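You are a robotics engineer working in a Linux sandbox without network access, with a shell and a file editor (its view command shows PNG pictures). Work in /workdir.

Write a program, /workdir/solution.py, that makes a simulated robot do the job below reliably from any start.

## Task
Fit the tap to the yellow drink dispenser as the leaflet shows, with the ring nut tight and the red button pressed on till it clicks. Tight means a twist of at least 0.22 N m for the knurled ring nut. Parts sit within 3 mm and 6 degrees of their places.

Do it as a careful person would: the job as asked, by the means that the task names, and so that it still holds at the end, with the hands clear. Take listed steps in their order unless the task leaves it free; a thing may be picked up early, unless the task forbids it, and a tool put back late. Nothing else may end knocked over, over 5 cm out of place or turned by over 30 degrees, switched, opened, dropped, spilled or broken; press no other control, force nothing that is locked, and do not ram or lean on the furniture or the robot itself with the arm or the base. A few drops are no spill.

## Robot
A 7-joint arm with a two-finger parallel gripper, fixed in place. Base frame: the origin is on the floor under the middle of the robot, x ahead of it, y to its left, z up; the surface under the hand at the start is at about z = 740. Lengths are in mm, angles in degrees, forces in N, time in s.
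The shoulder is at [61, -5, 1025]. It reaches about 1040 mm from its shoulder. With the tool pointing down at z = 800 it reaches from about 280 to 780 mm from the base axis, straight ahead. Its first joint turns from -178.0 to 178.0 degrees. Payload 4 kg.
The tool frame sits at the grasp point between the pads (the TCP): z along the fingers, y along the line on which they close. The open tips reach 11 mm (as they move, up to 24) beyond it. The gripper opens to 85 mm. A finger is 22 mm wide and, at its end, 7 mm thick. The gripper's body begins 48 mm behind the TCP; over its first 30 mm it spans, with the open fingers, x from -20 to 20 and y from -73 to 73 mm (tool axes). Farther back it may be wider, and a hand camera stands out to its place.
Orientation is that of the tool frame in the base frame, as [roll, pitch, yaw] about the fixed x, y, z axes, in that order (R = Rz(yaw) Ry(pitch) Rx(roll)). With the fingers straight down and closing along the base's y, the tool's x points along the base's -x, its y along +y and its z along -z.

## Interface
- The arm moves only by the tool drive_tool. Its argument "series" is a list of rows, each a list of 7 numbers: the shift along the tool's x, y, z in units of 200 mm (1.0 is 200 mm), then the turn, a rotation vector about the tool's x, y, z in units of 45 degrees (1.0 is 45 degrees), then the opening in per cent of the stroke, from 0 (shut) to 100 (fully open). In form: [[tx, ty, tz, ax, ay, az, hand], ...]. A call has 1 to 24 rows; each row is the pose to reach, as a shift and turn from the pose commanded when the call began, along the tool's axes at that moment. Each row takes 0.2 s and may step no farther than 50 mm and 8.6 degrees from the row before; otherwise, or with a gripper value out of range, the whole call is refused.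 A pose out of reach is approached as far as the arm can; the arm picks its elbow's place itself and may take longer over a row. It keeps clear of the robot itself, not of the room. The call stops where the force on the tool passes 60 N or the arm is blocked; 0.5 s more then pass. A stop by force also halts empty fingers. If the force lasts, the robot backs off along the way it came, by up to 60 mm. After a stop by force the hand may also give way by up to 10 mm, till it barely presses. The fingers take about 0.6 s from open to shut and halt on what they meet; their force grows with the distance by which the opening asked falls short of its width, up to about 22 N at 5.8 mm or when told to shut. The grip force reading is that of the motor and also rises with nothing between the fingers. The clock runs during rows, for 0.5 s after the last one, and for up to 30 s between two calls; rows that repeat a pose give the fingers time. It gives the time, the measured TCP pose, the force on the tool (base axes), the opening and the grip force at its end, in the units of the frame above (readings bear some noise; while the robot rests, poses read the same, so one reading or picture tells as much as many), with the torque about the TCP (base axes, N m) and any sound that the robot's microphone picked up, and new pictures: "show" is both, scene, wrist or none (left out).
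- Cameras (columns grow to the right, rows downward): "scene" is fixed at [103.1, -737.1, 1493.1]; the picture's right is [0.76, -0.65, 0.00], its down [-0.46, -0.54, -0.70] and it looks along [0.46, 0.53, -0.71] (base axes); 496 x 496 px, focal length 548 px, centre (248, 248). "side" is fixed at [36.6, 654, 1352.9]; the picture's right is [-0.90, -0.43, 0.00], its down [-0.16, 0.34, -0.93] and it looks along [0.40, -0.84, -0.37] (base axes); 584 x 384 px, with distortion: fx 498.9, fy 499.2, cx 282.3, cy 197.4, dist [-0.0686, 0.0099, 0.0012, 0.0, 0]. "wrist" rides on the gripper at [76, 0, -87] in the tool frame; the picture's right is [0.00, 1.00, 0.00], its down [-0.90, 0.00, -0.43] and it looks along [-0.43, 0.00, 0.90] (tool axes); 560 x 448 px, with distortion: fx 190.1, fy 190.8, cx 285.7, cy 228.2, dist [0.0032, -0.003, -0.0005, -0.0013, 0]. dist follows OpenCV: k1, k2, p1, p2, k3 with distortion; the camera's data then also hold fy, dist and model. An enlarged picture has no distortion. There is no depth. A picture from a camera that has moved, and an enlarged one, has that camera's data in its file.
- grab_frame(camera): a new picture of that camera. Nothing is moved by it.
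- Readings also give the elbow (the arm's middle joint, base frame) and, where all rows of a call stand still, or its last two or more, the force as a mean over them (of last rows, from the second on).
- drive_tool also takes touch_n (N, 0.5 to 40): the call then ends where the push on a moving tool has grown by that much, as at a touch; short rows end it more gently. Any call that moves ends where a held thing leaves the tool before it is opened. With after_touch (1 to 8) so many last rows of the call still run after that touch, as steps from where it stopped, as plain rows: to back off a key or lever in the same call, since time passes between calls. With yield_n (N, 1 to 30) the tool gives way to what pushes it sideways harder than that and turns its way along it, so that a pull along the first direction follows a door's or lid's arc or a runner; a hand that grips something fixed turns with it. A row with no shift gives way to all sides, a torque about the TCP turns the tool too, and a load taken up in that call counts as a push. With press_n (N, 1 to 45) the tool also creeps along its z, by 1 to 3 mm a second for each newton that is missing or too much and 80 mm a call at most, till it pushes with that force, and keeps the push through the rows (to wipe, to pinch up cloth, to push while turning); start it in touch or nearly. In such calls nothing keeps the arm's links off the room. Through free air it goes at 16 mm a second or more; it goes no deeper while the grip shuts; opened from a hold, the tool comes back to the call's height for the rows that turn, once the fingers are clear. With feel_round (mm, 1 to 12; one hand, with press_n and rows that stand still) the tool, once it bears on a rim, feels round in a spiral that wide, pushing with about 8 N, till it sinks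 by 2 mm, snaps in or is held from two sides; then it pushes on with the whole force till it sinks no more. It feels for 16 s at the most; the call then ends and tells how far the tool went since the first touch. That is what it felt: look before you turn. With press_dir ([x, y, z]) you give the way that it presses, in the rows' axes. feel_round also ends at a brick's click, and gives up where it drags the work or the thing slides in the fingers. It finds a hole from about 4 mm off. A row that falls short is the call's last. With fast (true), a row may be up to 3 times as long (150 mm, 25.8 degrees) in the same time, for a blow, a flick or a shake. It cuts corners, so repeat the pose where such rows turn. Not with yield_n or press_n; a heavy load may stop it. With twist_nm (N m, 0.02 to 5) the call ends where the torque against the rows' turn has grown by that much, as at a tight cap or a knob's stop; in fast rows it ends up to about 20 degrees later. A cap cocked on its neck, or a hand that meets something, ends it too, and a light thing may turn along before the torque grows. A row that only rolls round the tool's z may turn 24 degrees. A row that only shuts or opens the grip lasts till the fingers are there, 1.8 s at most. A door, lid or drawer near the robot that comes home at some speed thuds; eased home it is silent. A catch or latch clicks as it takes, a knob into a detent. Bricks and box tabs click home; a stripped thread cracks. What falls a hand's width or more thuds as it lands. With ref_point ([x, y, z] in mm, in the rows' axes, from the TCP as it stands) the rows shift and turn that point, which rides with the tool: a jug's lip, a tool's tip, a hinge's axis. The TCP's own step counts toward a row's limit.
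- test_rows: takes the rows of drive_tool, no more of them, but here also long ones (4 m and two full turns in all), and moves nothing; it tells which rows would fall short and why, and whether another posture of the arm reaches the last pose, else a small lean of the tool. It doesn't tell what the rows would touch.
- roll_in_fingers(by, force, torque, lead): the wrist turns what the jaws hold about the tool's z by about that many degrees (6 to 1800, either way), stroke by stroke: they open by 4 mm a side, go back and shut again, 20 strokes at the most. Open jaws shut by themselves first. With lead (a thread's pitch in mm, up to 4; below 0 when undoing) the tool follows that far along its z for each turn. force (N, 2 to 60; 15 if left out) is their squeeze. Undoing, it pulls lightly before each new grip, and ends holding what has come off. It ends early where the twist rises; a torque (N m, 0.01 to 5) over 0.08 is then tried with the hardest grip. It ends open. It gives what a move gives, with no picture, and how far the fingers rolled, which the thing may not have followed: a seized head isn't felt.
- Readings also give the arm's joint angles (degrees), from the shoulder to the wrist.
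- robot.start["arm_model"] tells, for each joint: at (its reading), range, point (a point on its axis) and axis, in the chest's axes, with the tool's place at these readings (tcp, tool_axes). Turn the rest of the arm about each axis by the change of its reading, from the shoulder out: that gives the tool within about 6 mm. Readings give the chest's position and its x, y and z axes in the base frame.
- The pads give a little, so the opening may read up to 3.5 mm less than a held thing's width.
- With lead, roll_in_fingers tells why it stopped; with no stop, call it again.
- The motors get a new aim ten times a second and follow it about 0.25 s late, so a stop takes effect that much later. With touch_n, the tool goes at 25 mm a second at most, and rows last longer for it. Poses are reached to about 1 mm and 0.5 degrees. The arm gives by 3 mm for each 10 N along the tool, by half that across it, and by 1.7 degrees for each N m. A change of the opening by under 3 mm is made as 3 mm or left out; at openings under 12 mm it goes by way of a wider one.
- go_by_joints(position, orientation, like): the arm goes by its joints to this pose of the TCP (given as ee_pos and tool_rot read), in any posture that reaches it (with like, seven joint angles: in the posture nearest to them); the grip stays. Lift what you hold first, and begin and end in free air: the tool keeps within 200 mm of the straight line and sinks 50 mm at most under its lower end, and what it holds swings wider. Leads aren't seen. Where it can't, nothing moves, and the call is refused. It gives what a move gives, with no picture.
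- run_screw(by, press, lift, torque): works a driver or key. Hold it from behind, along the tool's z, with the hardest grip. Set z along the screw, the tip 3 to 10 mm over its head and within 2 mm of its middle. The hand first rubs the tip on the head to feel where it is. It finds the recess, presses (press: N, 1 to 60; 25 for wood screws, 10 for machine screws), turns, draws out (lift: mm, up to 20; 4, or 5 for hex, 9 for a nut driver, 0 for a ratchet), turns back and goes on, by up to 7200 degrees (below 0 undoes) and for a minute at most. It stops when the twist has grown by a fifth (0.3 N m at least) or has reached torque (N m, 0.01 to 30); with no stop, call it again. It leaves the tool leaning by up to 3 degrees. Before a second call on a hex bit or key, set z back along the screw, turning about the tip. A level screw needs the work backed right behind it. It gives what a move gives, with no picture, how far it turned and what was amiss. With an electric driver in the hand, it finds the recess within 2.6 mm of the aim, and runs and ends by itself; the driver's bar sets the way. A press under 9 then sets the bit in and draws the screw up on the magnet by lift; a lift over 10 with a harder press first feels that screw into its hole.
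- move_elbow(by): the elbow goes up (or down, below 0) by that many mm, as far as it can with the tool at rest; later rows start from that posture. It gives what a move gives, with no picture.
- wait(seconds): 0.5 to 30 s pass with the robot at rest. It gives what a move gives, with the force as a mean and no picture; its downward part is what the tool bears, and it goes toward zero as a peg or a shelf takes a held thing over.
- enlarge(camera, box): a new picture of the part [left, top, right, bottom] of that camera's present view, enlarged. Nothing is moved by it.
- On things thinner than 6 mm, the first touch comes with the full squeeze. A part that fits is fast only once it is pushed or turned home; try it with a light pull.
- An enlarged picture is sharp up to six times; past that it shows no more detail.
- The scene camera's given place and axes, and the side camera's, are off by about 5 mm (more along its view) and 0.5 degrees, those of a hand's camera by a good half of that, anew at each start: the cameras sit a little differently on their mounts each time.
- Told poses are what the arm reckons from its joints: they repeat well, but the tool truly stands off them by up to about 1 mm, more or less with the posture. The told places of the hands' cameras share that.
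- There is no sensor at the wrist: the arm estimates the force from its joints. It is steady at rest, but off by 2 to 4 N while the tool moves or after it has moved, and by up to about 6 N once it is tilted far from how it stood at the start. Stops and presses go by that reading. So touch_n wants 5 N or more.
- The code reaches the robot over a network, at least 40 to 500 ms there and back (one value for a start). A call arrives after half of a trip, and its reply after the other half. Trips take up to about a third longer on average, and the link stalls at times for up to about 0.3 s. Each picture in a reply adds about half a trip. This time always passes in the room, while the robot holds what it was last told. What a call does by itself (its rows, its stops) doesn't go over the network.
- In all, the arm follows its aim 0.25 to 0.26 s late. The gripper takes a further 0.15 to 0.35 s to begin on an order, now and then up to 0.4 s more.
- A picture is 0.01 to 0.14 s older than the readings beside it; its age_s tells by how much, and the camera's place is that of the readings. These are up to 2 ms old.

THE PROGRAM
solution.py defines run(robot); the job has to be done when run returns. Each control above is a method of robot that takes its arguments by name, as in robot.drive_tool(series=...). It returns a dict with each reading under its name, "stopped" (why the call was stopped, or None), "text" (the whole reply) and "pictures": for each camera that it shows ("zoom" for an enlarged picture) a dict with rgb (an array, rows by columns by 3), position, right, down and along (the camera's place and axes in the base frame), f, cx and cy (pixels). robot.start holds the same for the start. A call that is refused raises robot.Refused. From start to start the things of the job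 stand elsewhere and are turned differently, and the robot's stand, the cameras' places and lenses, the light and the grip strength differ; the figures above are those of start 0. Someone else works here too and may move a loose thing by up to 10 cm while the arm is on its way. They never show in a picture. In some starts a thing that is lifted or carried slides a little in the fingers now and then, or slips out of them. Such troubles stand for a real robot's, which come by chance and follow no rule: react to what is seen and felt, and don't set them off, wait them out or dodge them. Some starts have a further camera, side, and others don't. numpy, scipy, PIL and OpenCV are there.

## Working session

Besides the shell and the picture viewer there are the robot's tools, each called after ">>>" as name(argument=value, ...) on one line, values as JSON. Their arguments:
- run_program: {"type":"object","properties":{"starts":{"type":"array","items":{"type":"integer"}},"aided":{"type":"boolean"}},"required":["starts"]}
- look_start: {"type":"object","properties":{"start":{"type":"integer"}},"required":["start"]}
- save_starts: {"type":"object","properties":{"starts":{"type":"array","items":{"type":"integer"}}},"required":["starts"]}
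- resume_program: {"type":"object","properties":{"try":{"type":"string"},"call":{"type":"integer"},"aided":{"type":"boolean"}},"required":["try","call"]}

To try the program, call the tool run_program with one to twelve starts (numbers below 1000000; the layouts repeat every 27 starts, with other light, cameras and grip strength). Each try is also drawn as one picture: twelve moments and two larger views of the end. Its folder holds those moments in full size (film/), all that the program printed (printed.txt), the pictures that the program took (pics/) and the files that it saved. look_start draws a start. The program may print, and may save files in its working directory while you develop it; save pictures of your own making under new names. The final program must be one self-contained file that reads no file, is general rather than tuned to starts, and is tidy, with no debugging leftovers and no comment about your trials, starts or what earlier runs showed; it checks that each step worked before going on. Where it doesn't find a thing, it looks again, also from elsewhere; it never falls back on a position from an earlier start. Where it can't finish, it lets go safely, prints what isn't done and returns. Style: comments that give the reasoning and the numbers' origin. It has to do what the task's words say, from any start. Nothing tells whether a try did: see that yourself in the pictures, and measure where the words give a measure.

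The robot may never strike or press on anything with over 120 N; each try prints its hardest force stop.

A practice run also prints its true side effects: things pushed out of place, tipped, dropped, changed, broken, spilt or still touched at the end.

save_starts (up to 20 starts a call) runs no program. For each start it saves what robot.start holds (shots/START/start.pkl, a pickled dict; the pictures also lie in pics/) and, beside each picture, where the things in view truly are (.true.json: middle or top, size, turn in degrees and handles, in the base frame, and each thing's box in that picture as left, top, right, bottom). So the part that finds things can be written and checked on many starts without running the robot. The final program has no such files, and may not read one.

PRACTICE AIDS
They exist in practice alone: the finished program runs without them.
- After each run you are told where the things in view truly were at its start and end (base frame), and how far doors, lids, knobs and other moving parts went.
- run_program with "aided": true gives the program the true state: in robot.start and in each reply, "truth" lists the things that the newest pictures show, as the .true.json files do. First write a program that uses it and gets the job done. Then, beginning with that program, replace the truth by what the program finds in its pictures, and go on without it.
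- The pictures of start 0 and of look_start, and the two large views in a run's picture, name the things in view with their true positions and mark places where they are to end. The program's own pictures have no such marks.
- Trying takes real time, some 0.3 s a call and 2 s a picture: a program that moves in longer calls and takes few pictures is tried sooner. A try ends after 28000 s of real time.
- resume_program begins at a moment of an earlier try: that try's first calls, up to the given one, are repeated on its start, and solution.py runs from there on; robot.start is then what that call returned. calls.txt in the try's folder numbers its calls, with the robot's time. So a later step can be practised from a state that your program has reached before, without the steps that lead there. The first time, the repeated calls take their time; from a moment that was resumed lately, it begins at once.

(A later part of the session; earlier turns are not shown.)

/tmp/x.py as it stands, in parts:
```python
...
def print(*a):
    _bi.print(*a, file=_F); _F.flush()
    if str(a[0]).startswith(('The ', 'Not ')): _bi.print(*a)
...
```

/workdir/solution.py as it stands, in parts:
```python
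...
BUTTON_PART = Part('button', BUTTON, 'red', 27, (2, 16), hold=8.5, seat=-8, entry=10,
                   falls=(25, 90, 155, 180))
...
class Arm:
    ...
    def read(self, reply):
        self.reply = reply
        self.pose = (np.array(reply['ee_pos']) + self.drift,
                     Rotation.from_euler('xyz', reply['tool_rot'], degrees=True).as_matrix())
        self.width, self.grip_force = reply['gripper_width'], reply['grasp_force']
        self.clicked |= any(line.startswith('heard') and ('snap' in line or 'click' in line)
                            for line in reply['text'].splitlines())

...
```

```bash
cd /workdir && ls; ls tools dev; cat dev/debug.py | head -120
```

```text
__pycache__
dev
pics
runs
shots
solution.py
solution_12of12.py.keep
src
src_v1
src_v2
src_v3
src_v4
src_v5
start0
tools
dev:
base0.py
base1.py
calset.pkl
debug.py
dragtest.py
e1.py
e10.py
e11.py
e12.py
e2.py
e3.py
e4.py
e5.py
e6.py
e7.py
e8.py
e9.py
edgetest.py
fliptest.py
lg.py
lyingposes.pkl
lyingset.pkl
m1.py
m2.py
m3.py
m4.py
m5.py
meas.py
restart.py
resume.py
stemset.pkl
stemset.py
t1.py
t10.py
t11.py
t12.py
t13.py
t14.py
t15.py
t16.py
t17.py
t18.py
t19.py
t2.py
t20.py
t20b.py
t20c.py
t21.py
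t22.py
t23.py
t24.py
t25.py
t26.py
t27.py
t28.py
t29.py
t3.py
t30.py
t31.py
t32.py
t33.py
t34.py
t35.py
t36.py
t37.py
t38.py
t39.py
t4.py
t40.py
t41.py
t42.py
t43.py
t44.py
t45.py
t5.py
t50.py
t51.py
t52.py
t53.py
t54.py
t55.py
t56.py
t6.py
t7.py
t8.py
t9.py
truth.py
walltest.py

tools:
build.sh
cal.py
drops.sh
lag.py
last.sh
mont.py
nutangle.py
nutplace.py
pr.sh
sub.py
tz.py


# ---- development wrapper (not part of the final program)
import pickle as _pk, time as _time, traceback as _tb
from PIL import Image as _Im
np.set_printoptions(suppress=True, precision=2, linewidth=200)
import builtins as _bi
_F = open('trace.txt', 'w')
def print(*a):
    _bi.print(*a, file=_F); _F.flush()
    if str(a[0]).startswith(('The ', 'Not ')): _bi.print(*a)
_STORY = []; _TINT = []; _LOG = []; _ERR = []; _SHEET = []
def _name(shape):
    for n in ('SEAL', 'SPOUT', 'NUT', 'STEM', 'BUTTON', 'HOLDER'):
        if shape.solids[0] is globals()[n].solids[0]: return n.lower()
    return 'stub'
def _draw(view, shape, pose, text):
    s = view.scale(pose[0]); k = 3.2 / s
    c = view.project(pose[0] + pose[1] @ (shape.middle if _name(shape) != 'stub' else -Z * 15))
    M = np.array([[k, 0, 128 - k * c[0]], [0, k, 128 - k * c[1]]])
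    im = cv2.warpAffine(view.rgb.astype(np.uint8), M, (256, 256), flags=cv2.INTER_CUBIC)
    P, _ = shape.outline(pose, view, 3.0)
    for u in np.round(view.project(placed(pose, P)) @ M[:, :2].T + M[:, 2]).astype(int):
        if 0 <= u[0] < 256 and 0 <= u[1] < 256: im[u[1], u[0]] = (0, 255, 0)
    cv2.putText(im, text, (2, 12), 0, .42, (255, 255, 0), 1)
    _SHEET.append(im)
_fit = fit
def fit(views, shape, pose, *a, **k):
    s, p = _fit(views, shape, pose, *a, **k)
    v = views[0]
    if _QUIET[0] <= 0:
        _draw(v, shape, p, '%d %s %.2f z%.1f' % (getattr(v, 'n', -1), _name(shape), s, p[0][2]))
        print('    fit', getattr(v, 'n', -1), _name(shape), '%.2f' % s, p[0], 'tilt %.1f' % between(p[1][:, 2], Z), 'yaw %.1f' % heading(p[1][:, 0]))
    return s, p
_QUIET = [0]
_look = Arm.look
def _look2(self, point, span, blockers=()):
    v = _look(self, point, span, blockers); v.n = len(_LOG)
    _LOG.append(dict(picture=self.robot.last_zoom, mount=self.mount.copy(), free=cv2.imencode('.png', v.free)[1], pose=self.pose, width=self.width, point=np.array(point), truth=self.robot.last_truth, bench=(_JOB[0].bench.stub, _JOB[0].bench.top, _JOB[0].bench.white), part=_JOB[0].part.name))
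    return v
Arm.look = _look2
_DROPS = list(globals().get('_DROPS', [])); _JOB = []
class _Cap(BaseException): pass
_T0 = [0]
class _Robot:
    def mischief(s, f, k):
        job = _JOB[0]; rows = np.array(k['series'])
        if not job.held or job.part.name not in _DROPS: s.due = None; return f(**k)
        if s.due is None: s.due = s.t + s.rng.uniform(*globals().get('_WHEN', (3, 10)))
        n = int((s.due - s.t) / 0.2)
        if n >= len(rows) or not rows[:, :6].any(): return f(**k)
        n = max(n, 1); _DROPS.remove(job.part.name); s.due = None
        rows = np.vstack([rows[:n], rows[n - 1:n], rows[n - 1:n]]); rows[n:, 6] = (job.part.width + 7) / 0.85
        r = dict(f(**dict(k, series=rows.tolist()))); r['stopped'] = 'dropped'
        s.r.drive_tool(series=[[0] * 6 + [job.arm.opening / 0.85]] * 8); r['gripper_width'] = job.arm.opening; r['grasp_force'] = 0.1
        T = [t for c in ('scene', 'wrist') for t in s.r.grab_frame(camera=c).get('truth', []) if t['name'].split()[-1] == job.part.name.split()[-1]]
        _STORY.append('DROP(z%.0f %s)' % (r['ee_pos'][2], T and '%s t%s' % ([int(c) for c in T[0]['centre']], T[0]['tilt']))); print('  DROP', _STORY[-1])
        return r
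    def __init__(s, r): s.r = r; s.start = r.start; s.Refused = r.Refused; s.calls = 0; s.last_truth = None; s.t = 0; s.due = None; s.rng = np.random.default_rng(int(abs(r.start['pictures']['scene']['position'][0]) * 1000))
    def __getattr__(s, n):
        f = getattr(s.r, n)
        def g(**k):
            if _time.time() - _T0[0] > globals().get('_CAP', 1100): raise _Cap()
            r = s.mischief(f, k) if n == 'drive_tool' and _DROPS else f(**k); s.calls += 1; s.t = r.get('t', s.t)
            if n == 'enlarge':
                z = dict(r['pictures']['zoom']); z['rgb'] = cv2.imencode('.jpg', z['rgb'], [1, 97])[1]; s.last_zoom = z; s.last_truth = r.get('truth')
            elif 'ee_pos' in r:
                extra = [l[:110] for l in r['text'].split('\n') if l.split(':')[0] not in ('t', 'ee_pos', 'tool_rot', 'wrist_force', 'ft_torque', 'gripper_width', 'grasp_force', 'joint angles', 'elbow', 'chest position', 'chest axes', 'mean force') and not l.startswith('joints allow')]
                print('      #%d' % s.calls, n[:5], len(k.get('series', [])), r['t'], r['ee_pos'], r['tool_rot'], 'F', r['wrist_force'], 'Tz', r['ft_torque'][2], 'w', r['gripper_width'], r['grasp_force'], 'j7', r['joint angles'][6], *extra)
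            return r
        return g
def _trace(cls, *names):
    for n in names:
        def wrap_(f, n=n):
            def g(self, *a, **k):
                print('  >', n, *[x.name for x in a if isinstance(x, Part)], self.part.name if isinstance(self, Job) else '', '#%d' % self.arm.robot.calls)
                q = n in ('calibrate', 'touch_stub'); _QUIET[0] += q
                try: r = f(self, *a, **k)
                finally: _QUIET[0] -= q
                if n in ('find_dispenser', 'calibrate', 'measure_stub'): print('  <', n, r, self.stub[0], '%.1f' % heading(self.stub[1][:, 0]), self.arm.mount if n == 'calibrate' else '')
                elif n == 'inspect': print('  <', n, r, *([self.held[0], 'axis', self.held[1][:, 2].round(3), 'x', self.held[1][:, 0], 'n', self.sightings] if r else []))
                elif n == 'survey': print('  <', {p.name: q[0].round(1).tolist() for p, q in self.loose.items()})
                elif n in ('confirm', 'search'): print('  <', n, r, *([self.loose[a[0]][0], 'axis', self.loose[a[0]][1][:, 2]] if a[0] in self.loose else []))
                elif n == 'choose_grasp' and r: print('  <', n, r[0], 'polar', self.arm.polar(r)[3:], 'pitch %.0f' % between(r[1][:, 2], -a[0][1][:, 2]))
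                elif n == 'on_stub' and r: print('  <', n, r[0] - self.bench.stub[0] - Z * self.part.seat, '%.1f' % between(r[1][:, 0], self.bench.stub[1][:, 0]))
                elif n == 'choose_push' and r: print('  <', n, r[0][0], r[1][0], self.arm.polar(r[0])[3:])
                else: print('  <', n, r)
                if isinstance(self, Job) and n in ('pick', 'push', 'place', 'set_down', 'on_stub', 'drive_home', 'retake'): _STORY.append(n + ('' if r or n == 'set_down' else '!'))
                if n == 'fit_part': _STORY.append('|')
                return r
            return g
        if hasattr(cls, n): setattr(cls, n, wrap_(getattr(cls, n)))
_trace(Bench, 'find_dispenser', 'touch_stub', 'calibrate', 'measure_stub', 'survey', 'confirm', 'search')
if 'Job' in globals(): _trace(Job, *[n for n in vars(Job) if not n.startswith('_') and callable(vars(Job)[n]) and n not in ('placement', 'ways_out', 'pads_on', 'gap', 'ranked_grasps', 'rests', 'parkings', 'choose_parking', 'neighbours', 'lower', 'holds', 'let_go', 'gripping', 'within', 'rise')])
_init = Job.__init__
def _init2(self, robot): _JOB.append(self); _init(self, robot)
Job.__init__ = _init2
_LAST = [[]]; _best = best_of
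def best_of(found):
    _LAST[0] = found; return _best(found)
_spot = Bench.spot
def _spot2(self, views, part, *a, **k):
    _QUIET[0] += 1
    try: r = _spot(self, views, part, *a, **k)
    finally: _QUIET[0] -= 1
    sc = [(s, p) for s, p in sorted(_LAST[0], key=lambda f: -f[0]) if p]
    if sc: print('    spot', [v.n for v in views], part.name, *['%.2f@%.0f%s' % (s, between(p[1][:, 2], Z), part.middle(p).round().astype(int)) for s, p in sc[:3]])
    if sc and len(views) > 1:
        for v in views: _draw(v, part.shape, sc[0][1], '%d %s %.2f' % (v.n, part.name, sc[0][0]))
    return r
Bench.spot = _spot2
_run = run
def run(robot):
    t = _T0[0] = _time.time(); r = _Robot(robot)
    try: _run(r)
    except _Cap: _ERR.append('CAP')
    except Exception as e: print(_tb.format_exc()); _ERR.append(repr(e))
    _pk.dump(_LOG, open('log.pkl', 'wb'))
    for i in range(0, len(_SHEET), 42):
        ims = _SHEET[i:i + 42]
```

```bash
cd /workdir && ls runs | tail -40; d=$(ls -d runs/*049* | head -1); echo $d; ls $d | head -30; find $d -name calls.txt | head -2
```

```text
045_start169
045_start170
045_start171
045_start172
045_start173
045_start174
046_start172
047_start175
047_start176
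047_start189
047_start190
047_start191
047_start192
047_start193
047_start194
047_start195
047_start196
048_start189
049_start15
049_start16
049_start17
049_start18
049_start19
049_start20
050_start21
050_start22
050_start23
050_start24
050_start25
050_start26
051_start124
051_start151
051_start178
051_start42
051_start43
051_start44
051_start46
051_start49
051_start70
051_start97
runs/049_start15
calls.txt
film
film.png
pics
printed.txt
solution.py
runs/049_start15/calls.txt
```

```bash
cd /workdir && head -c 1200 runs/049_start15/calls.txt; echo; for d in runs/049_* runs/050_*; do echo "$d calls=$(wc -l < $d/calls.txt) same=$(cmp -s $d/solution.py solution.py && echo y || echo n) | $(tr '\n' ' ' < $d/printed.txt | head -c 200) | $(tail -1 $d/calls.txt | head -c 100)"; done; cat runs/049_*/calls.txt runs/050_*/calls.txt | sed 's/[-0-9.]\+//g' | sort | uniq -c | sort -rn | head -20
```

```text
1 0.1 s grab_frame
2 1.3 s drive_tool
3 8.4 s go_by_joints
4 8.5 s enlarge
5 9.5 s drive_tool
6 9.6 s enlarge
7 10.5 s enlarge
8 12.5 s drive_tool
9 12.6 s enlarge
10 15.0 s drive_tool
11 17.5 s drive_tool
12 18.4 s drive_tool
13 20.0 s drive_tool
14 21.0 s drive_tool
15 21.1 s enlarge
16 24.9 s drive_tool
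17 25.0 s enlarge
18 27.4 s drive_tool
19 27.5 s enlarge
20 29.9 s drive_tool
21 30.0 s enlarge
22 32.5 s drive_tool
23 32.5 s enlarge
24 35.0 s drive_tool
25 35.0 s enlarge
26 44.5 s enlarge
27 46.6 s drive_tool
28 46.7 s enlarge
29 50.4 s drive_tool
30 50.4 s enlarge
31 54.7 s drive_tool
32 54.8 s enlarge
33 59.5 s drive_tool
34 59.5 s enlarge
35 64.3 s drive_tool
36 64.4 s enlarge
37 68.5 s drive_tool
38 68.5 s enlarge
39 74.6 s drive_tool
40 75.8 s drive_tool
41 75.9 s enlarge
42 82.1 s drive_tool
43 83.1 s drive_tool
44 83.2 s enlarge
45 86.7 s drive_tool
46 86.7 s enlarge
47 95.8 s drive_tool
48 102.6 s drive_tool
49 105.2 s drive_tool
50 105.3 s enlarge
51 106.9 s enlarge
52 112.0 s drive_tool
53 113.0 s drive_tool
54 114.0 s drive_tool
55 115.4 s drive_tool
56 116.7 s drive_tool
57 118.1 s drive_tool
58 119.1 s drive_tool
59 119.2 s enlarge
60 122.7 s drive_tool
61 122.8 
runs/049_start15 calls=393 same=y | The tap is fitted.  | 393 696.5 s drive_tool
runs/049_start16 calls=416 same=y | The tap is fitted.  | 416 825.9 s drive_tool
runs/049_start17 calls=369 same=y | The tap is fitted.  | 369 598.0 s drive_tool
runs/049_start18 calls=366 same=y | The tap is fitted.  | 366 633.8 s drive_tool
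runs/049_start19 calls=388 same=y | The tap is fitted.  | 388 663.2 s drive_tool
runs/049_start20 calls=356 same=y | The tap is fitted.  | 356 596.5 s drive_tool
runs/050_start21 calls=364 same=y | The tap is fitted.  | 364 630.4 s drive_tool
runs/050_start22 calls=411 same=y | The tap is fitted.  | 411 792.3 s drive_tool
runs/050_start23 calls=352 same=y | The tap is fitted.  | 352 599.4 s drive_tool
runs/050_start24 calls=362 same=y | The tap is fitted.  | 362 693.6 s drive_tool
runs/050_start25 calls=354 same=y | The tap is fitted.  | 354 651.0 s drive_tool
runs/050_start26 calls=350 same=y | The tap is fitted.  | 350 567.0 s drive_tool
   3499   s drive_tool
    952   s enlarge
     15   s grab_frame
     15   s go_by_joints
```

>>> run_program(starts=[216,217,218,219,220,221,222,223])

```text
start 216: the program ran to its end; ended at 743 s after 381 calls; force stops 0; side effects: none; picture: runs/052_start216/film.png
truly, at the start (base frame, mm): drink dispenser middle [531.0, -186.0, 840.0], turned -47.0 degrees; tap seal middle [434.0, -384.0, 752.0], turned 113.0 degrees; tap spout middle [493.0, -424.0, 758.0], turned -90.0 degrees; valve stem middle [438.0, -568.0, 760.0], turned -109.0 degrees; knurled ring nut middle [496.0, -561.0, 747.0], turned 153.0 degrees; tap button middle [555.0, -402.0, 759.0], turned -90.0 degrees
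truly, at the end (base frame, mm): drink dispenser middle [567.0, -117.0, 840.0], turned -47.0 degrees; tap seal middle [625.0, -180.0, 891.0], turned -154.0 degrees; tap spout middle [634.0, -191.0, 905.0], turned -48.0 degrees; valve stem middle [625.0, -180.0, 930.0], turned 174.0 degrees; knurled ring nut middle [625.0, -180.0, 922.0], turned 54.0 degrees; tap button middle [625.0, -180.0, 944.0], turned 173.0 degrees; dispenser leaflet middle [819.0, -319.0, 873.0], turned -97.0 degrees
The tap is fitted.

start 217: the program ran to its end; ended at 735 s after 359 calls; force stops 0; side effects: none; picture: runs/052_start217/film.png
truly, at the start (base frame, mm): drink dispenser middle [287.0, -403.0, 840.0], turned 119.0 degrees; tap seal middle [100.0, -521.0, 752.0], turned -133.0 degrees; tap spout middle [129.0, -578.0, 758.0], turned -133.0 degrees; valve stem middle [-25.0, -644.0, 760.0], turned -115.0 degrees; knurled ring nut middle [26.0, -706.0, 747.0], turned -168.0 degrees; tap button middle [167.0, -611.0, 759.0], turned 141.0 degrees
truly, at the end (base frame, mm): drink dispenser middle [255.0, -482.0, 840.0], turned 123.0 degrees; tap seal middle [209.0, -411.0, 891.0], turned -180.0 degrees; tap spout middle [202.0, -399.0, 905.0], turned 122.0 degrees; valve stem middle [209.0, -411.0, 930.0], turned -153.0 degrees; knurled ring nut middle [209.0, -410.0, 922.0], turned -45.0 degrees; tap button middle [209.0, -410.0, 944.0], turned 94.0 degrees; tap parts board middle [119.0, -591.0, 752.0], turned -133.0 degrees; dispenser leaflet middle [420.0, -740.0, 873.0], turned -146.0 degrees
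truly, parts that move: brown mailer front wall turns from 90 (shut) to 0 (open) degrees: 0 at the start, 0 to 0 on the way, 0 at the end
The tap is fitted.

start 218: the program ran to its end; ended at 622 s after 371 calls; force stops 0; side effects: none; picture: runs/052_start218/film.png
truly, at the start (base frame, mm): drink dispenser middle [521.0, -163.0, 840.0], turned -80.0 degrees; tap seal middle [433.0, -402.0, 752.0], turned -90.0 degrees; tap spout middle [493.0, -424.0, 758.0], turned -90.0 degrees; valve stem middle [520.0, -545.0, 760.0], turned -39.0 degrees; knurled ring nut middle [453.0, -513.0, 755.0], turned 94.0 degrees; tap button middle [564.0, -435.0, 759.0], turned 8.0 degrees
truly, at the end (base frame, mm): drink dispenser middle [523.0, -161.0, 840.0], turned -83.0 degrees; tap seal middle [533.0, -245.0, 891.0], turned -44.0 degrees; tap spout middle [534.0, -259.0, 905.0], turned -84.0 degrees; valve stem middle [532.0, -246.0, 930.0], turned -164.0 degrees; knurled ring nut middle [533.0, -246.0, 922.0], turned -53.0 degrees; tap button middle [533.0, -246.0, 944.0], turned -125.0 degrees; dispenser leaflet middle [794.0, -205.0, 873.0], turned -83.0 degrees; tap parts board middle [495.0, -440.0, 752.0], turned -90.0 degrees
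The tap is fitted.

start 219: the program ran to its end; ended at 675 s after 356 calls; force stops 0; side effects: none; picture: runs/052_start219/film.png
truly, at the start (base frame, mm): drink dispenser middle [345.0, -409.0, 840.0], turned -133.0 degrees; tap seal middle [105.0, -617.0, 752.0], turned -133.0 degrees; tap spout middle [184.0, -576.0, 758.0], turned 38.0 degrees; valve stem middle [31.0, -719.0, 760.0], turned 68.0 degrees; knurled ring nut middle [87.0, -752.0, 747.0], turned 36.0 degrees; tap button middle [214.0, -641.0, 759.0], turned -135.0 degrees
truly, at the end (base frame, mm): drink dispenser middle [347.0, -411.0, 840.0], turned -134.0 degrees; tap seal middle [287.0, -473.0, 891.0], turned 84.0 degrees; tap spout middle [277.0, -482.0, 905.0], turned -134.0 degrees; valve stem middle [287.0, -473.0, 930.0], turned 104.0 degrees; knurled ring nut middle [287.0, -472.0, 922.0], turned 109.0 degrees; tap button middle [287.0, -472.0, 944.0], turned 71.0 degrees; dispenser leaflet middle [529.0, -723.0, 873.0], turned -148.0 degrees; tap parts board middle [145.0, -626.0, 752.0], turned -135.0 degrees
The tap is fitted.

start 220: the program ran to its end; ended at 728 s after 380 calls; force stops 0; side effects: none; picture: runs/052_start220/film.png
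truly, at the start (base frame, mm): drink dispenser middle [319.0, -415.0, 840.0], turned -76.0 degrees; tap seal middle [140.0, -538.0, 752.0], turned -137.0 degrees; tap spout middle [165.0, -597.0, 758.0], turned -137.0 degrees; valve stem middle [76.0, -689.0, 760.0], turned 27.0 degrees; knurled ring nut middle [82.0, -767.0, 747.0], turned -33.0 degrees; tap button middle [224.0, -626.0, 759.0], turned -137.0 degrees
truly, at the end (base frame, mm): drink dispenser middle [321.0, -415.0, 840.0], turned -78.0 degrees; tap seal middle [339.0, -499.0, 891.0], turned 136.0 degrees; tap spout middle [341.0, -512.0, 905.0], turned -79.0 degrees; valve stem middle [339.0, -499.0, 930.0], turned -51.0 degrees; knurled ring nut middle [339.0, -499.0, 922.0], turned -71.0 degrees; tap button middle [339.0, -499.0, 944.0], turned -28.0 degrees; tap parts board middle [155.0, -609.0, 752.0], turned -136.0 degrees; dispenser leaflet middle [439.0, -754.0, 873.0], turned -147.0 degrees
The tap is fitted.

start 221: the program ran to its end; ended at 673 s after 383 calls; force stops 0; side effects: none; picture: runs/052_start221/film.png
truly, at the start (base frame, mm): drink dispenser middle [322.0, -486.0, 840.0], turned -89.0 degrees; tap seal middle [107.0, -590.0, 752.0], turned -136.0 degrees; tap spout middle [133.0, -648.0, 758.0], turned -136.0 degrees; valve stem middle [74.0, -766.0, 760.0], turned 31.0 degrees; knurled ring nut middle [3.0, -709.0, 747.0], turned -90.0 degrees; tap button middle [191.0, -678.0, 759.0], turned -136.0 degrees
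truly, at the end (base frame, mm): drink dispenser middle [325.0, -487.0, 840.0], turned -91.0 degrees; tap seal middle [323.0, -573.0, 891.0], turned 132.0 degrees; tap spout middle [322.0, -586.0, 905.0], turned -92.0 degrees; valve stem middle [323.0, -573.0, 930.0], turned -157.0 degrees; knurled ring nut middle [323.0, -572.0, 922.0], turned -17.0 degrees; tap button middle [323.0, -572.0, 944.0], turned 126.0 degrees; dispenser leaflet middle [486.0, -754.0, 873.0], turned -133.0 degrees; tap parts board middle [123.0, -661.0, 752.0], turned -136.0 degrees
The tap is fitted.

start 222: the program ran to its end; ended at 717 s after 353 calls; force stops 0; side effects: none; picture: runs/052_start222/film.png
truly, at the start (base frame, mm): drink dispenser middle [526.0, -170.0, 840.0], turned -128.0 degrees; tap seal middle [394.0, -384.0, 752.0], turned -88.0 degrees; tap spout middle [455.0, -403.0, 758.0], turned -88.0 degrees; valve stem middle [419.0, -548.0, 760.0], turned -129.0 degrees; knurled ring nut middle [489.0, -552.0, 747.0], turned 100.0 degrees; tap button middle [514.0, -415.0, 759.0], turned 77.0 degrees; tap parts board middle [458.0, -419.0, 752.0], turned -88.0 degrees
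truly, at the end (base frame, mm): drink dispenser middle [525.0, -172.0, 840.0], turned -128.0 degrees; tap seal middle [473.0, -240.0, 891.0], turned -77.0 degrees; tap spout middle [464.0, -251.0, 905.0], turned -128.0 degrees; valve stem middle [473.0, -240.0, 930.0], turned 72.0 degrees; knurled ring nut middle [473.0, -239.0, 922.0], turned -76.0 degrees; tap button middle [473.0, -239.0, 944.0], turned -118.0 degrees; dispenser leaflet middle [818.0, -219.0, 873.0], turned -86.0 degrees; tap parts board middle [458.0, -419.0, 752.0], turned -88.0 degrees
The tap is fitted.

start 223: the program ran to its end; ended at 588 s after 373 calls; force stops 0; side effects: none; picture: runs/052_start223/film.png
truly, at the start (base frame, mm): drink dispenser middle [258.0, -404.0, 840.0], turned -105.0 degrees; tap seal middle [21.0, -516.0, 752.0], turned -136.0 degrees; tap spout middle [47.0, -575.0, 758.0], turned -136.0 degrees; valve stem middle [-11.0, -695.0, 760.0], turned 13.0 degrees; knurled ring nut middle [-14.0, -623.0, 755.0], turned 144.0 degrees; tap button middle [105.0, -605.0, 759.0], turned -136.0 degrees
truly, at the end (base frame, mm): drink dispenser middle [356.0, -421.0, 840.0], turned -109.0 degrees; tap seal middle [327.0, -501.0, 891.0], turned -57.0 degrees; tap spout middle [323.0, -515.0, 905.0], turned -110.0 degrees; valve stem middle [327.0, -502.0, 930.0], turned 94.0 degrees; knurled ring nut middle [328.0, -501.0, 922.0], turned -149.0 degrees; tap button middle [328.0, -501.0, 944.0], turned 105.0 degrees; dispenser leaflet middle [338.0, -739.0, 873.0], turned -144.0 degrees
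The tap is fitted.
```

>>> run_program(starts=[224,225,226,227,228,229,230])

```text
start 224: the program ran to its end; ended at 622 s after 362 calls; force stops 0; side effects: none; picture: runs/053_start224/film.png
truly, at the start (base frame, mm): drink dispenser middle [334.0, -447.0, 840.0], turned 146.0 degrees; tap seal middle [134.0, -555.0, 752.0], turned -139.0 degrees; tap spout middle [157.0, -615.0, 758.0], turned -139.0 degrees; valve stem middle [5.0, -676.0, 760.0], turned -32.0 degrees; knurled ring nut middle [44.0, -724.0, 747.0], turned 147.0 degrees; tap button middle [214.0, -647.0, 759.0], turned -139.0 degrees; dispenser leaflet middle [562.0, -663.0, 873.0], turned -142.0 degrees
truly, at the end (base frame, mm): drink dispenser middle [330.0, -353.0, 840.0], turned 138.0 degrees; tap seal middle [266.0, -295.0, 891.0], turned -1.0 degrees; tap spout middle [256.0, -286.0, 905.0], turned 138.0 degrees; valve stem middle [267.0, -295.0, 930.0], turned -54.0 degrees; knurled ring nut middle [267.0, -296.0, 922.0], turned -88.0 degrees; tap button middle [267.0, -296.0, 944.0], turned -2.0 degrees
truly, parts that move: brown mailer right front ear turns from 90 (shut) to 0 (open) degrees: -0 at the start, -0 to -0 on the way, -0 at the end; brown mailer right inner wall turns from 90 (shut) to 0 (open) degrees: 0 at the start, 0 to 0 on the way, 0 at the end; brown mailer right outer wall turns from 90 (shut) to 0 (open) degrees: -0 at the start, -0 to -0 on the way, -0 at the end; brown mailer front wall turns from 90 (shut) to 0 (open) degrees: 0 at the start, 0 to 0 on the way, 0 at the end; brown mailer left front ear turns from 90 (shut) to 0 (open) degrees: -0 at the start, -0 to -0 on the way, -0 at the end; brown mailer left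 outer wall turns from 90 (shut) to 0 (open) degrees: -0 at the start, -0 to -0 on the way, -0 at the end
The tap is fitted.

start 225: the program ran to its end; ended at 562 s after 336 calls; force stops 0; side effects: none; picture: runs/053_start225/film.png
truly, at the start (base frame, mm): drink dispenser middle [459.0, -67.0, 840.0], turned -47.0 degrees; tap seal middle [385.0, -296.0, 752.0], turned -95.0 degrees; tap spout middle [443.0, -323.0, 758.0], turned -95.0 degrees; valve stem middle [499.0, -471.0, 760.0], turned -106.0 degrees; knurled ring nut middle [393.0, -464.0, 747.0], turned 60.0 degrees; tap button middle [509.0, -357.0, 759.0], turned 126.0 degrees; tap parts board middle [444.0, -339.0, 752.0], turned -95.0 degrees; dispenser leaflet middle [772.0, -144.0, 873.0], turned -92.0 degrees
truly, at the end (base frame, mm): drink dispenser middle [463.0, -65.0, 840.0], turned -51.0 degrees; tap seal middle [517.0, -131.0, 891.0], turned 166.0 degrees; tap spout middle [526.0, -142.0, 905.0], turned -51.0 degrees; valve stem middle [517.0, -131.0, 930.0], turned 167.0 degrees; knurled ring nut middle [517.0, -131.0, 922.0], turned -44.0 degrees; tap button middle [517.0, -131.0, 944.0], turned 16.0 degrees; dispenser leaflet middle [772.0, -144.0, 873.0], turned -92.0 degrees; tap parts board middle [444.0, -339.0, 752.0], turned -95.0 degrees
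The tap is fitted.

start 226: the program ran to its end; ended at 664 s after 367 calls; force stops 0; side effects: none; picture: runs/053_start226/film.png
truly, at the start (base frame, mm): drink dispenser middle [265.0, -489.0, 840.0], turned -48.0 degrees; tap seal middle [93.0, -520.0, 752.0], turned -135.0 degrees; tap spout middle [119.0, -578.0, 758.0], turned -135.0 degrees; valve stem middle [38.0, -692.0, 760.0], turned -136.0 degrees; knurled ring nut middle [3.0, -659.0, 747.0], turned -46.0 degrees; tap button middle [165.0, -622.0, 759.0], turned 172.0 degrees
truly, at the end (base frame, mm): drink dispenser middle [265.0, -488.0, 840.0], turned -49.0 degrees; tap seal middle [321.0, -552.0, 891.0], turned 17.0 degrees; tap spout middle [331.0, -563.0, 905.0], turned -48.0 degrees; valve stem middle [322.0, -553.0, 930.0], turned 175.0 degrees; knurled ring nut middle [321.0, -552.0, 922.0], turned 83.0 degrees; tap button middle [321.0, -552.0, 944.0], turned -67.0 degrees; tap parts board middle [110.0, -590.0, 752.0], turned -135.0 degrees; dispenser leaflet middle [563.0, -605.0, 873.0], turned -144.0 degrees
The tap is fitted.

start 227: the program ran to its end; ended at 642 s after 367 calls; force stops 0; side effects: none; picture: runs/053_start227/film.png
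truly, at the start (base frame, mm): drink dispenser middle [432.0, -95.0, 840.0], turned -80.0 degrees; tap seal middle [400.0, -352.0, 752.0], turned -92.0 degrees; tap spout middle [460.0, -376.0, 758.0], turned -92.0 degrees; valve stem middle [448.0, -434.0, 768.0], turned 157.0 degrees; knurled ring nut middle [440.0, -512.0, 747.0], turned -114.0 degrees; tap button middle [513.0, -368.0, 759.0], turned -139.0 degrees
truly, at the end (base frame, mm): drink dispenser middle [432.0, -95.0, 840.0], turned -80.0 degrees; tap seal middle [448.0, -180.0, 891.0], turned 140.0 degrees; tap spout middle [450.0, -192.0, 905.0], turned -80.0 degrees; valve stem middle [448.0, -180.0, 930.0], turned 27.0 degrees; knurled ring nut middle [447.0, -179.0, 922.0], turned -66.0 degrees; tap button middle [447.0, -179.0, 944.0], turned 90.0 degrees; dispenser leaflet middle [745.0, -114.0, 873.0], turned -72.0 degrees; tap parts board middle [461.0, -392.0, 752.0], turned -92.0 degrees
The tap is fitted.

start 228: the program ran to its end; ended at 606 s after 369 calls; force stops 0; side effects: none; picture: runs/053_start228/film.png
truly, at the start (base frame, mm): drink dispenser middle [371.0, -460.0, 840.0], turned 122.0 degrees; tap seal middle [213.0, -540.0, 752.0], turned 106.0 degrees; tap spout middle [164.0, -603.0, 758.0], turned 88.0 degrees; valve stem middle [230.0, -694.0, 768.0], turned -135.0 degrees; knurled ring nut middle [148.0, -732.0, 747.0], turned 174.0 degrees; tap button middle [285.0, -641.0, 759.0], turned -135.0 degrees
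truly, at the end (base frame, mm): drink dispenser middle [378.0, -399.0, 840.0], turned 122.0 degrees; tap seal middle [332.0, -327.0, 891.0], turned -161.0 degrees; tap spout middle [326.0, -315.0, 905.0], turned 122.0 degrees; valve stem middle [333.0, -328.0, 930.0], turned -41.0 degrees; knurled ring nut middle [333.0, -327.0, 922.0], turned 119.0 degrees; tap button middle [333.0, -327.0, 944.0], turned -53.0 degrees; tap parts board middle [216.0, -626.0, 752.0], turned -135.0 degrees
truly, parts that move: brown mailer front wall turns from 90 (shut) to 0 (open) degrees: 0 at the start, 0 to 0 on the way, 0 at the end
The tap is fitted.

start 229: the program ran to its end; ended at 729 s after 398 calls; force stops 0; side effects: none; picture: runs/053_start229/film.png
truly, at the start (base frame, mm): drink dispenser middle [328.0, -333.0, 840.0], turned -156.0 degrees; tap seal middle [95.0, -444.0, 752.0], turned -136.0 degrees; tap spout middle [121.0, -502.0, 758.0], turned -136.0 degrees; valve stem middle [62.0, -665.0, 760.0], turned -135.0 degrees; knurled ring nut middle [18.0, -625.0, 747.0], turned 124.0 degrees; tap button middle [180.0, -532.0, 759.0], turned -136.0 degrees; tap parts board middle [111.0, -515.0, 752.0], turned -136.0 degrees; dispenser leaflet middle [471.0, -653.0, 873.0], turned -126.0 degrees
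truly, at the end (base frame, mm): drink dispenser middle [328.0, -335.0, 840.0], turned -157.0 degrees; tap seal middle [249.0, -368.0, 891.0], turned 58.0 degrees; tap spout middle [236.0, -374.0, 905.0], turned -158.0 degrees; valve stem middle [249.0, -369.0, 930.0], turned 44.0 degrees; knurled ring nut middle [249.0, -368.0, 922.0], turned 146.0 degrees; tap button middle [249.0, -368.0, 944.0], turned 46.0 degrees; dispenser leaflet middle [471.0, -653.0, 873.0], turned -126.0 degrees; tap parts board middle [111.0, -515.0, 752.0], turned -136.0 degrees
The tap is fitted.

start 230: the program ran to its end; ended at 711 s after 346 calls; force stops 0; side effects: none; picture: runs/053_start230/film.png
truly, at the start (base frame, mm): drink dispenser middle [437.0, -488.0, 840.0], turned -118.0 degrees; tap seal middle [199.0, -555.0, 752.0], turned -135.0 degrees; tap spout middle [146.0, -606.0, 758.0], turned 149.0 degrees; valve stem middle [100.0, -704.0, 760.0], turned 7.0 degrees; knurled ring nut middle [160.0, -786.0, 747.0], turned -68.0 degrees; tap button middle [270.0, -662.0, 759.0], turned -59.0 degrees
truly, at the end (base frame, mm): drink dispenser middle [438.0, -489.0, 840.0], turned -118.0 degrees; tap seal middle [397.0, -565.0, 891.0], turned 97.0 degrees; tap spout middle [392.0, -577.0, 905.0], turned -119.0 degrees; valve stem middle [397.0, -565.0, 930.0], turned -111.0 degrees; knurled ring nut middle [398.0, -564.0, 922.0], turned -139.0 degrees; tap button middle [398.0, -564.0, 945.0], turned -8.0 degrees; dispenser leaflet middle [511.0, -814.0, 873.0], turned -124.0 degrees; tap parts board middle [216.0, -626.0, 752.0], turned -135.0 degrees
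The tap is fitted.
```

```bash
cd /workdir && tail -32 runs/053_start230/calls.txt; ls runs/053_start230/pics | tail -8; cat dev/resume.py | head -30
```

```text
315 655.3 s drive_tool
316 657.4 s drive_tool
317 657.9 s enlarge
318 662.9 s drive_tool
319 663.3 s enlarge
320 664.6 s enlarge
321 667.2 s drive_tool
322 667.6 s enlarge
323 669.6 s drive_tool
324 672.4 s drive_tool
325 673.8 s drive_tool
326 675.5 s drive_tool
327 677.5 s drive_tool
328 679.2 s drive_tool
329 681.0 s drive_tool
330 681.4 s enlarge
331 683.1 s drive_tool
332 683.6 s enlarge
333 687.6 s drive_tool
334 689.9 s drive_tool
335 691.2 s drive_tool
336 692.6 s drive_tool
337 694.0 s drive_tool
338 695.3 s drive_tool
339 699.1 s drive_tool
340 700.4 s drive_tool
341 702.2 s drive_tool
342 704.4 s drive_tool
343 704.9 s enlarge
344 706.6 s drive_tool
345 707.0 s enlarge
346 710.4 s drive_tool
375_zoom.json
375_zoom.png
377_zoom.json
377_zoom.png
389_zoom.json
389_zoom.png
391_zoom.json
391_zoom.png

_ON = globals().get('_ON', 1)
_ready = Job.get_ready
def _ready2(self):
    b = self.bench
    self.arm.opening = 85; self.rise(); 
    for p in PARTS[:_ON]: b.fitted[p] = p.seat
    if '_CAL' in globals(): self.arm.mount, b.top, b.white = np.array(_CAL[0]), _CAL[1], np.array(_CAL[2])
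    b.find_dispenser(); assert '_CAL' in globals() or b.touch_stub() and b.calibrate()
    for p in PARTS[:_ON]: b.loose[p] = (np.array([0, 0, 0.]), np.eye(3))
    if '_CAL' not in globals(): b.survey()
    if '_AT' in globals(): b.upset.add(PARTS[_ON]); b.loose[PARTS[_ON]] = np.array(_AT, float), np.eye(3)
    for p in PARTS[:_ON]: del b.loose[p]
    self.vacated = [np.array(v, float) for v in _VAC]
Job.get_ready = _ready2
_fp = Job.fit_part
def _fp2(self, part):
    if part in self.bench.fitted: return
    if PARTS.index(part) > _ON + globals().get('_MORE', 0): raise Trouble('enough')
    _fp(self, part)
Job.fit_part = _fp2
_dr = Job.push; _N = [0]
def _dr2(self, pose):
    _N[0] += 1
    if _N[0] > globals().get('_DRAGS', 6): raise Trouble('enough drags')
    return _dr(self, pose)
Job.push = _dr2
```

View /workdir/runs/053_start230/film.png

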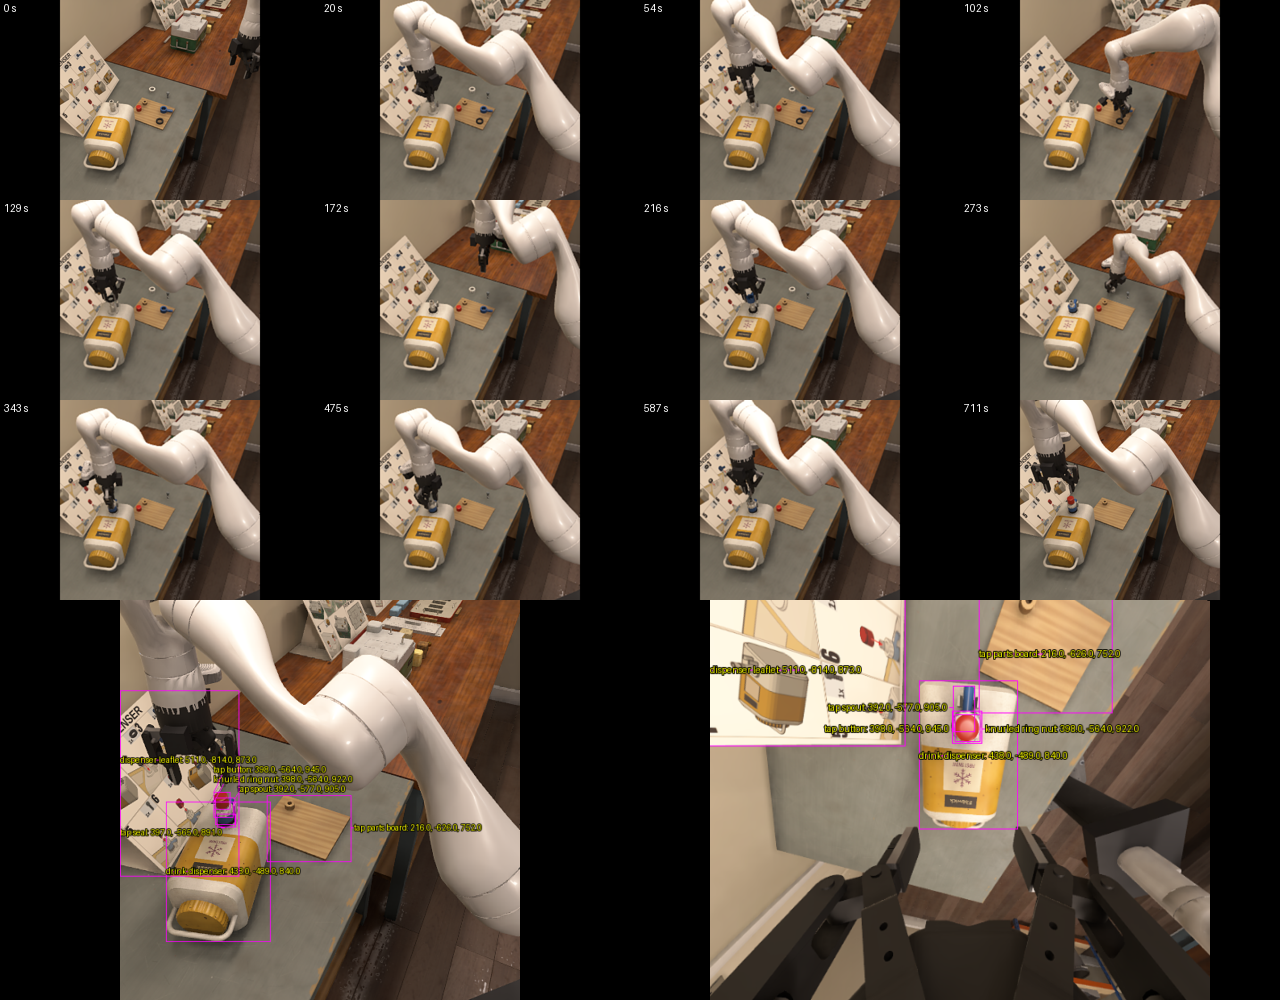

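```bash
cd /workdir && cp solution_12of12.py.keep /tmp/final.py && cat solution_12of12.py.keep > solution.py && cat >> solution.py <<'EOF'


def run(robot):
    print('AT PRESS:', [l for l in robot.start['text'].splitlines() if l.startswith(('heard', 'wrist_force', 'ee_pos', 'stop'))], robot.start['stopped'])
    def rows(*r, **k):
        a = robot.drive_tool(series=[list(map(float, x)) for x in r], **k)
        print(a['ee_pos'], a['wrist_force'], a['gripper_width'], a['stopped'], [l for l in a['text'].splitlines() if l.startswith('heard')])
        return a
    def button():
        print([(t['name'], t['centre'], t.get('tilt')) for t in robot.grab_frame(camera='wrist').get('truth', []) if 'button' in t['name'] or 'stem' in t['name']])
    rows([0, 0, -20 / 200, 0, 0, 0, 0], [0, 0, -20 / 200, 0, 0, 0, 0])
    o = (BUTTON_PART.width + 14) / 0.85
    a = rows(*[[0, 0, 0, 0, 0, 0, o]] * 3)
    button()
    d = a['ee_pos'][2] - 956
    rows(*[[0, 0, d * k / 8 / 200, 0, 0, 0, o] for k in range(1, 9)], touch_n=8)
    rows(*[[0, 0, 0, 0, 0, 0, 0]] * 3)
    for _ in range(4):
        rows([0, 0, -1 / 200, 0, 0, 0, 0], [0, 0, -1 / 200, 0, 0, 0, 0], [0, 0, -1 / 200, 0, 0, 0, 0])
        button()
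    rows(*[[0, 0, 0, 0, 0, 0, o]] * 3)
    rows([0, 0, -40 / 200, 0, 0, 0, o], [0, 0, -40 / 200, 0, 0, 0, o])
    button()
EOF
```

```text
(no output)
```

>>> resume_program(try="053_start230", call=339, aided=true)

```text
start 230: the program ran to its end; ended at 722 s after 16 calls; force stops 0; side effects: none; picture: runs/054_start230/film.png
truly, at the start (base frame, mm): drink dispenser middle [437.0, -488.0, 840.0], turned -118.0 degrees; tap seal middle [199.0, -555.0, 752.0], turned -135.0 degrees; tap spout middle [146.0, -606.0, 758.0], turned 149.0 degrees; valve stem middle [100.0, -704.0, 760.0], turned 7.0 degrees; knurled ring nut middle [160.0, -786.0, 747.0], turned -68.0 degrees; tap button middle [270.0, -662.0, 759.0], turned -59.0 degrees
truly, at the end (base frame, mm): drink dispenser middle [438.0, -489.0, 840.0], turned -118.0 degrees; tap seal middle [398.0, -565.0, 891.0], turned 97.0 degrees; tap spout middle [392.0, -577.0, 905.0], turned -119.0 degrees; valve stem middle [398.0, -565.0, 930.0], turned -111.0 degrees; knurled ring nut middle [398.0, -564.0, 922.0], turned -139.0 degrees; tap button middle [398.0, -565.0, 945.0], turned -8.0 degrees; tap parts board middle [216.0, -626.0, 752.0], turned -135.0 degrees; dispenser leaflet middle [511.0, -814.0, 873.0], turned -124.0 degrees
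AT PRESS: ['ee_pos: [398.6, -564.0, 980.0]', 'wrist_force: [0.1, 1.2, -0.1]', 'heard: snap', "stopped in row 14: the force on the tool changed by as much as was asked; the commanded pose now lies on the row's line, as far along as the tool got"] stopped in row 14: the force on the tool changed by as much as was asked; the commanded pose now lies on the row's line, as far along as the tool got
[398.0, -564.0, 999.6] [1.6, 0.9, -0.9] 0.0 None []
[398.2, -563.9, 999.7] [1.7, 0.8, -1.0] 41.6 None []
[('valve stem', [397.0, -565.0, 930.0], 0), ('tap button', [398.0, -564.0, 945.0], 0)]
[398.9, -563.8, 955.7] [0.4, 2.5, -1.5] 41.6 None []
[398.6, -564.0, 956.5] [-0.1, 2.9, -1.2] 26.0 None []
[398.6, -564.0, 956.5] [-0.2, 2.7, -1.0] 26.0 None []
[('valve stem', [398.0, -565.0, 930.0], 0), ('tap button', [398.0, -565.0, 945.0], 0)]
[398.6, -564.0, 956.5] [0.5, 2.4, -3.6] 26.0 None []
[('valve stem', [398.0, -565.0, 930.0], 0), ('tap button', [398.0, -565.0, 945.0], 0)]
[398.6, -564.1, 956.5] [0.6, 2.7, -6.6] 26.0 None []
[('valve stem', [398.0, -565.0, 930.0], 0), ('tap button', [398.0, -565.0, 945.0], 0)]
[398.6, -564.1, 956.5] [0.5, 3.2, -9.5] 26.0 None []
[('valve stem', [398.0, -565.0, 930.0], 0), ('tap button', [398.0, -565.0, 945.0], 0)]
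[398.6, -564.1, 956.5] [0.6, 0.6, -0.5] 41.2 None []
[398.6, -564.2, 1000.3] [1.2, 1.3, 0.3] 41.2 None []
[('valve stem', [398.0, -565.0, 930.0], 0), ('tap button', [398.0, -565.0, 945.0], 0)]
```

```bash
cd /workdir && cp solution_12of12.py.keep solution.py && for d in runs/049_* runs/050_* runs/052_* runs/053_*; do cmp -s $d/solution.py solution.py && echo same; done | wc -l && python3 -c "import ast;ast.parse(open('solution.py').read());print('parses')" && grep -c "^def run" solution.py && tail -16 solution.py
```

```text
27
parses
1


def run(robot):
    job = Job(robot)
    try:
        job.get_ready()
        for part in PARTS:
            job.fit_part(part)
        print('The tap is fitted.')
    except Exception as trouble:  # whatever went wrong, the hand still has to let go safely
        left = ', '.join(part.name for part in PARTS if part not in job.bench.fitted)
        print(f'Not finished: {trouble}. Still to be fitted: {left}.')
    try:
        job.withdraw()
    except (Trouble, robot.Refused) as trouble:
        print(f'The hand could not be cleared: {trouble}.')
```

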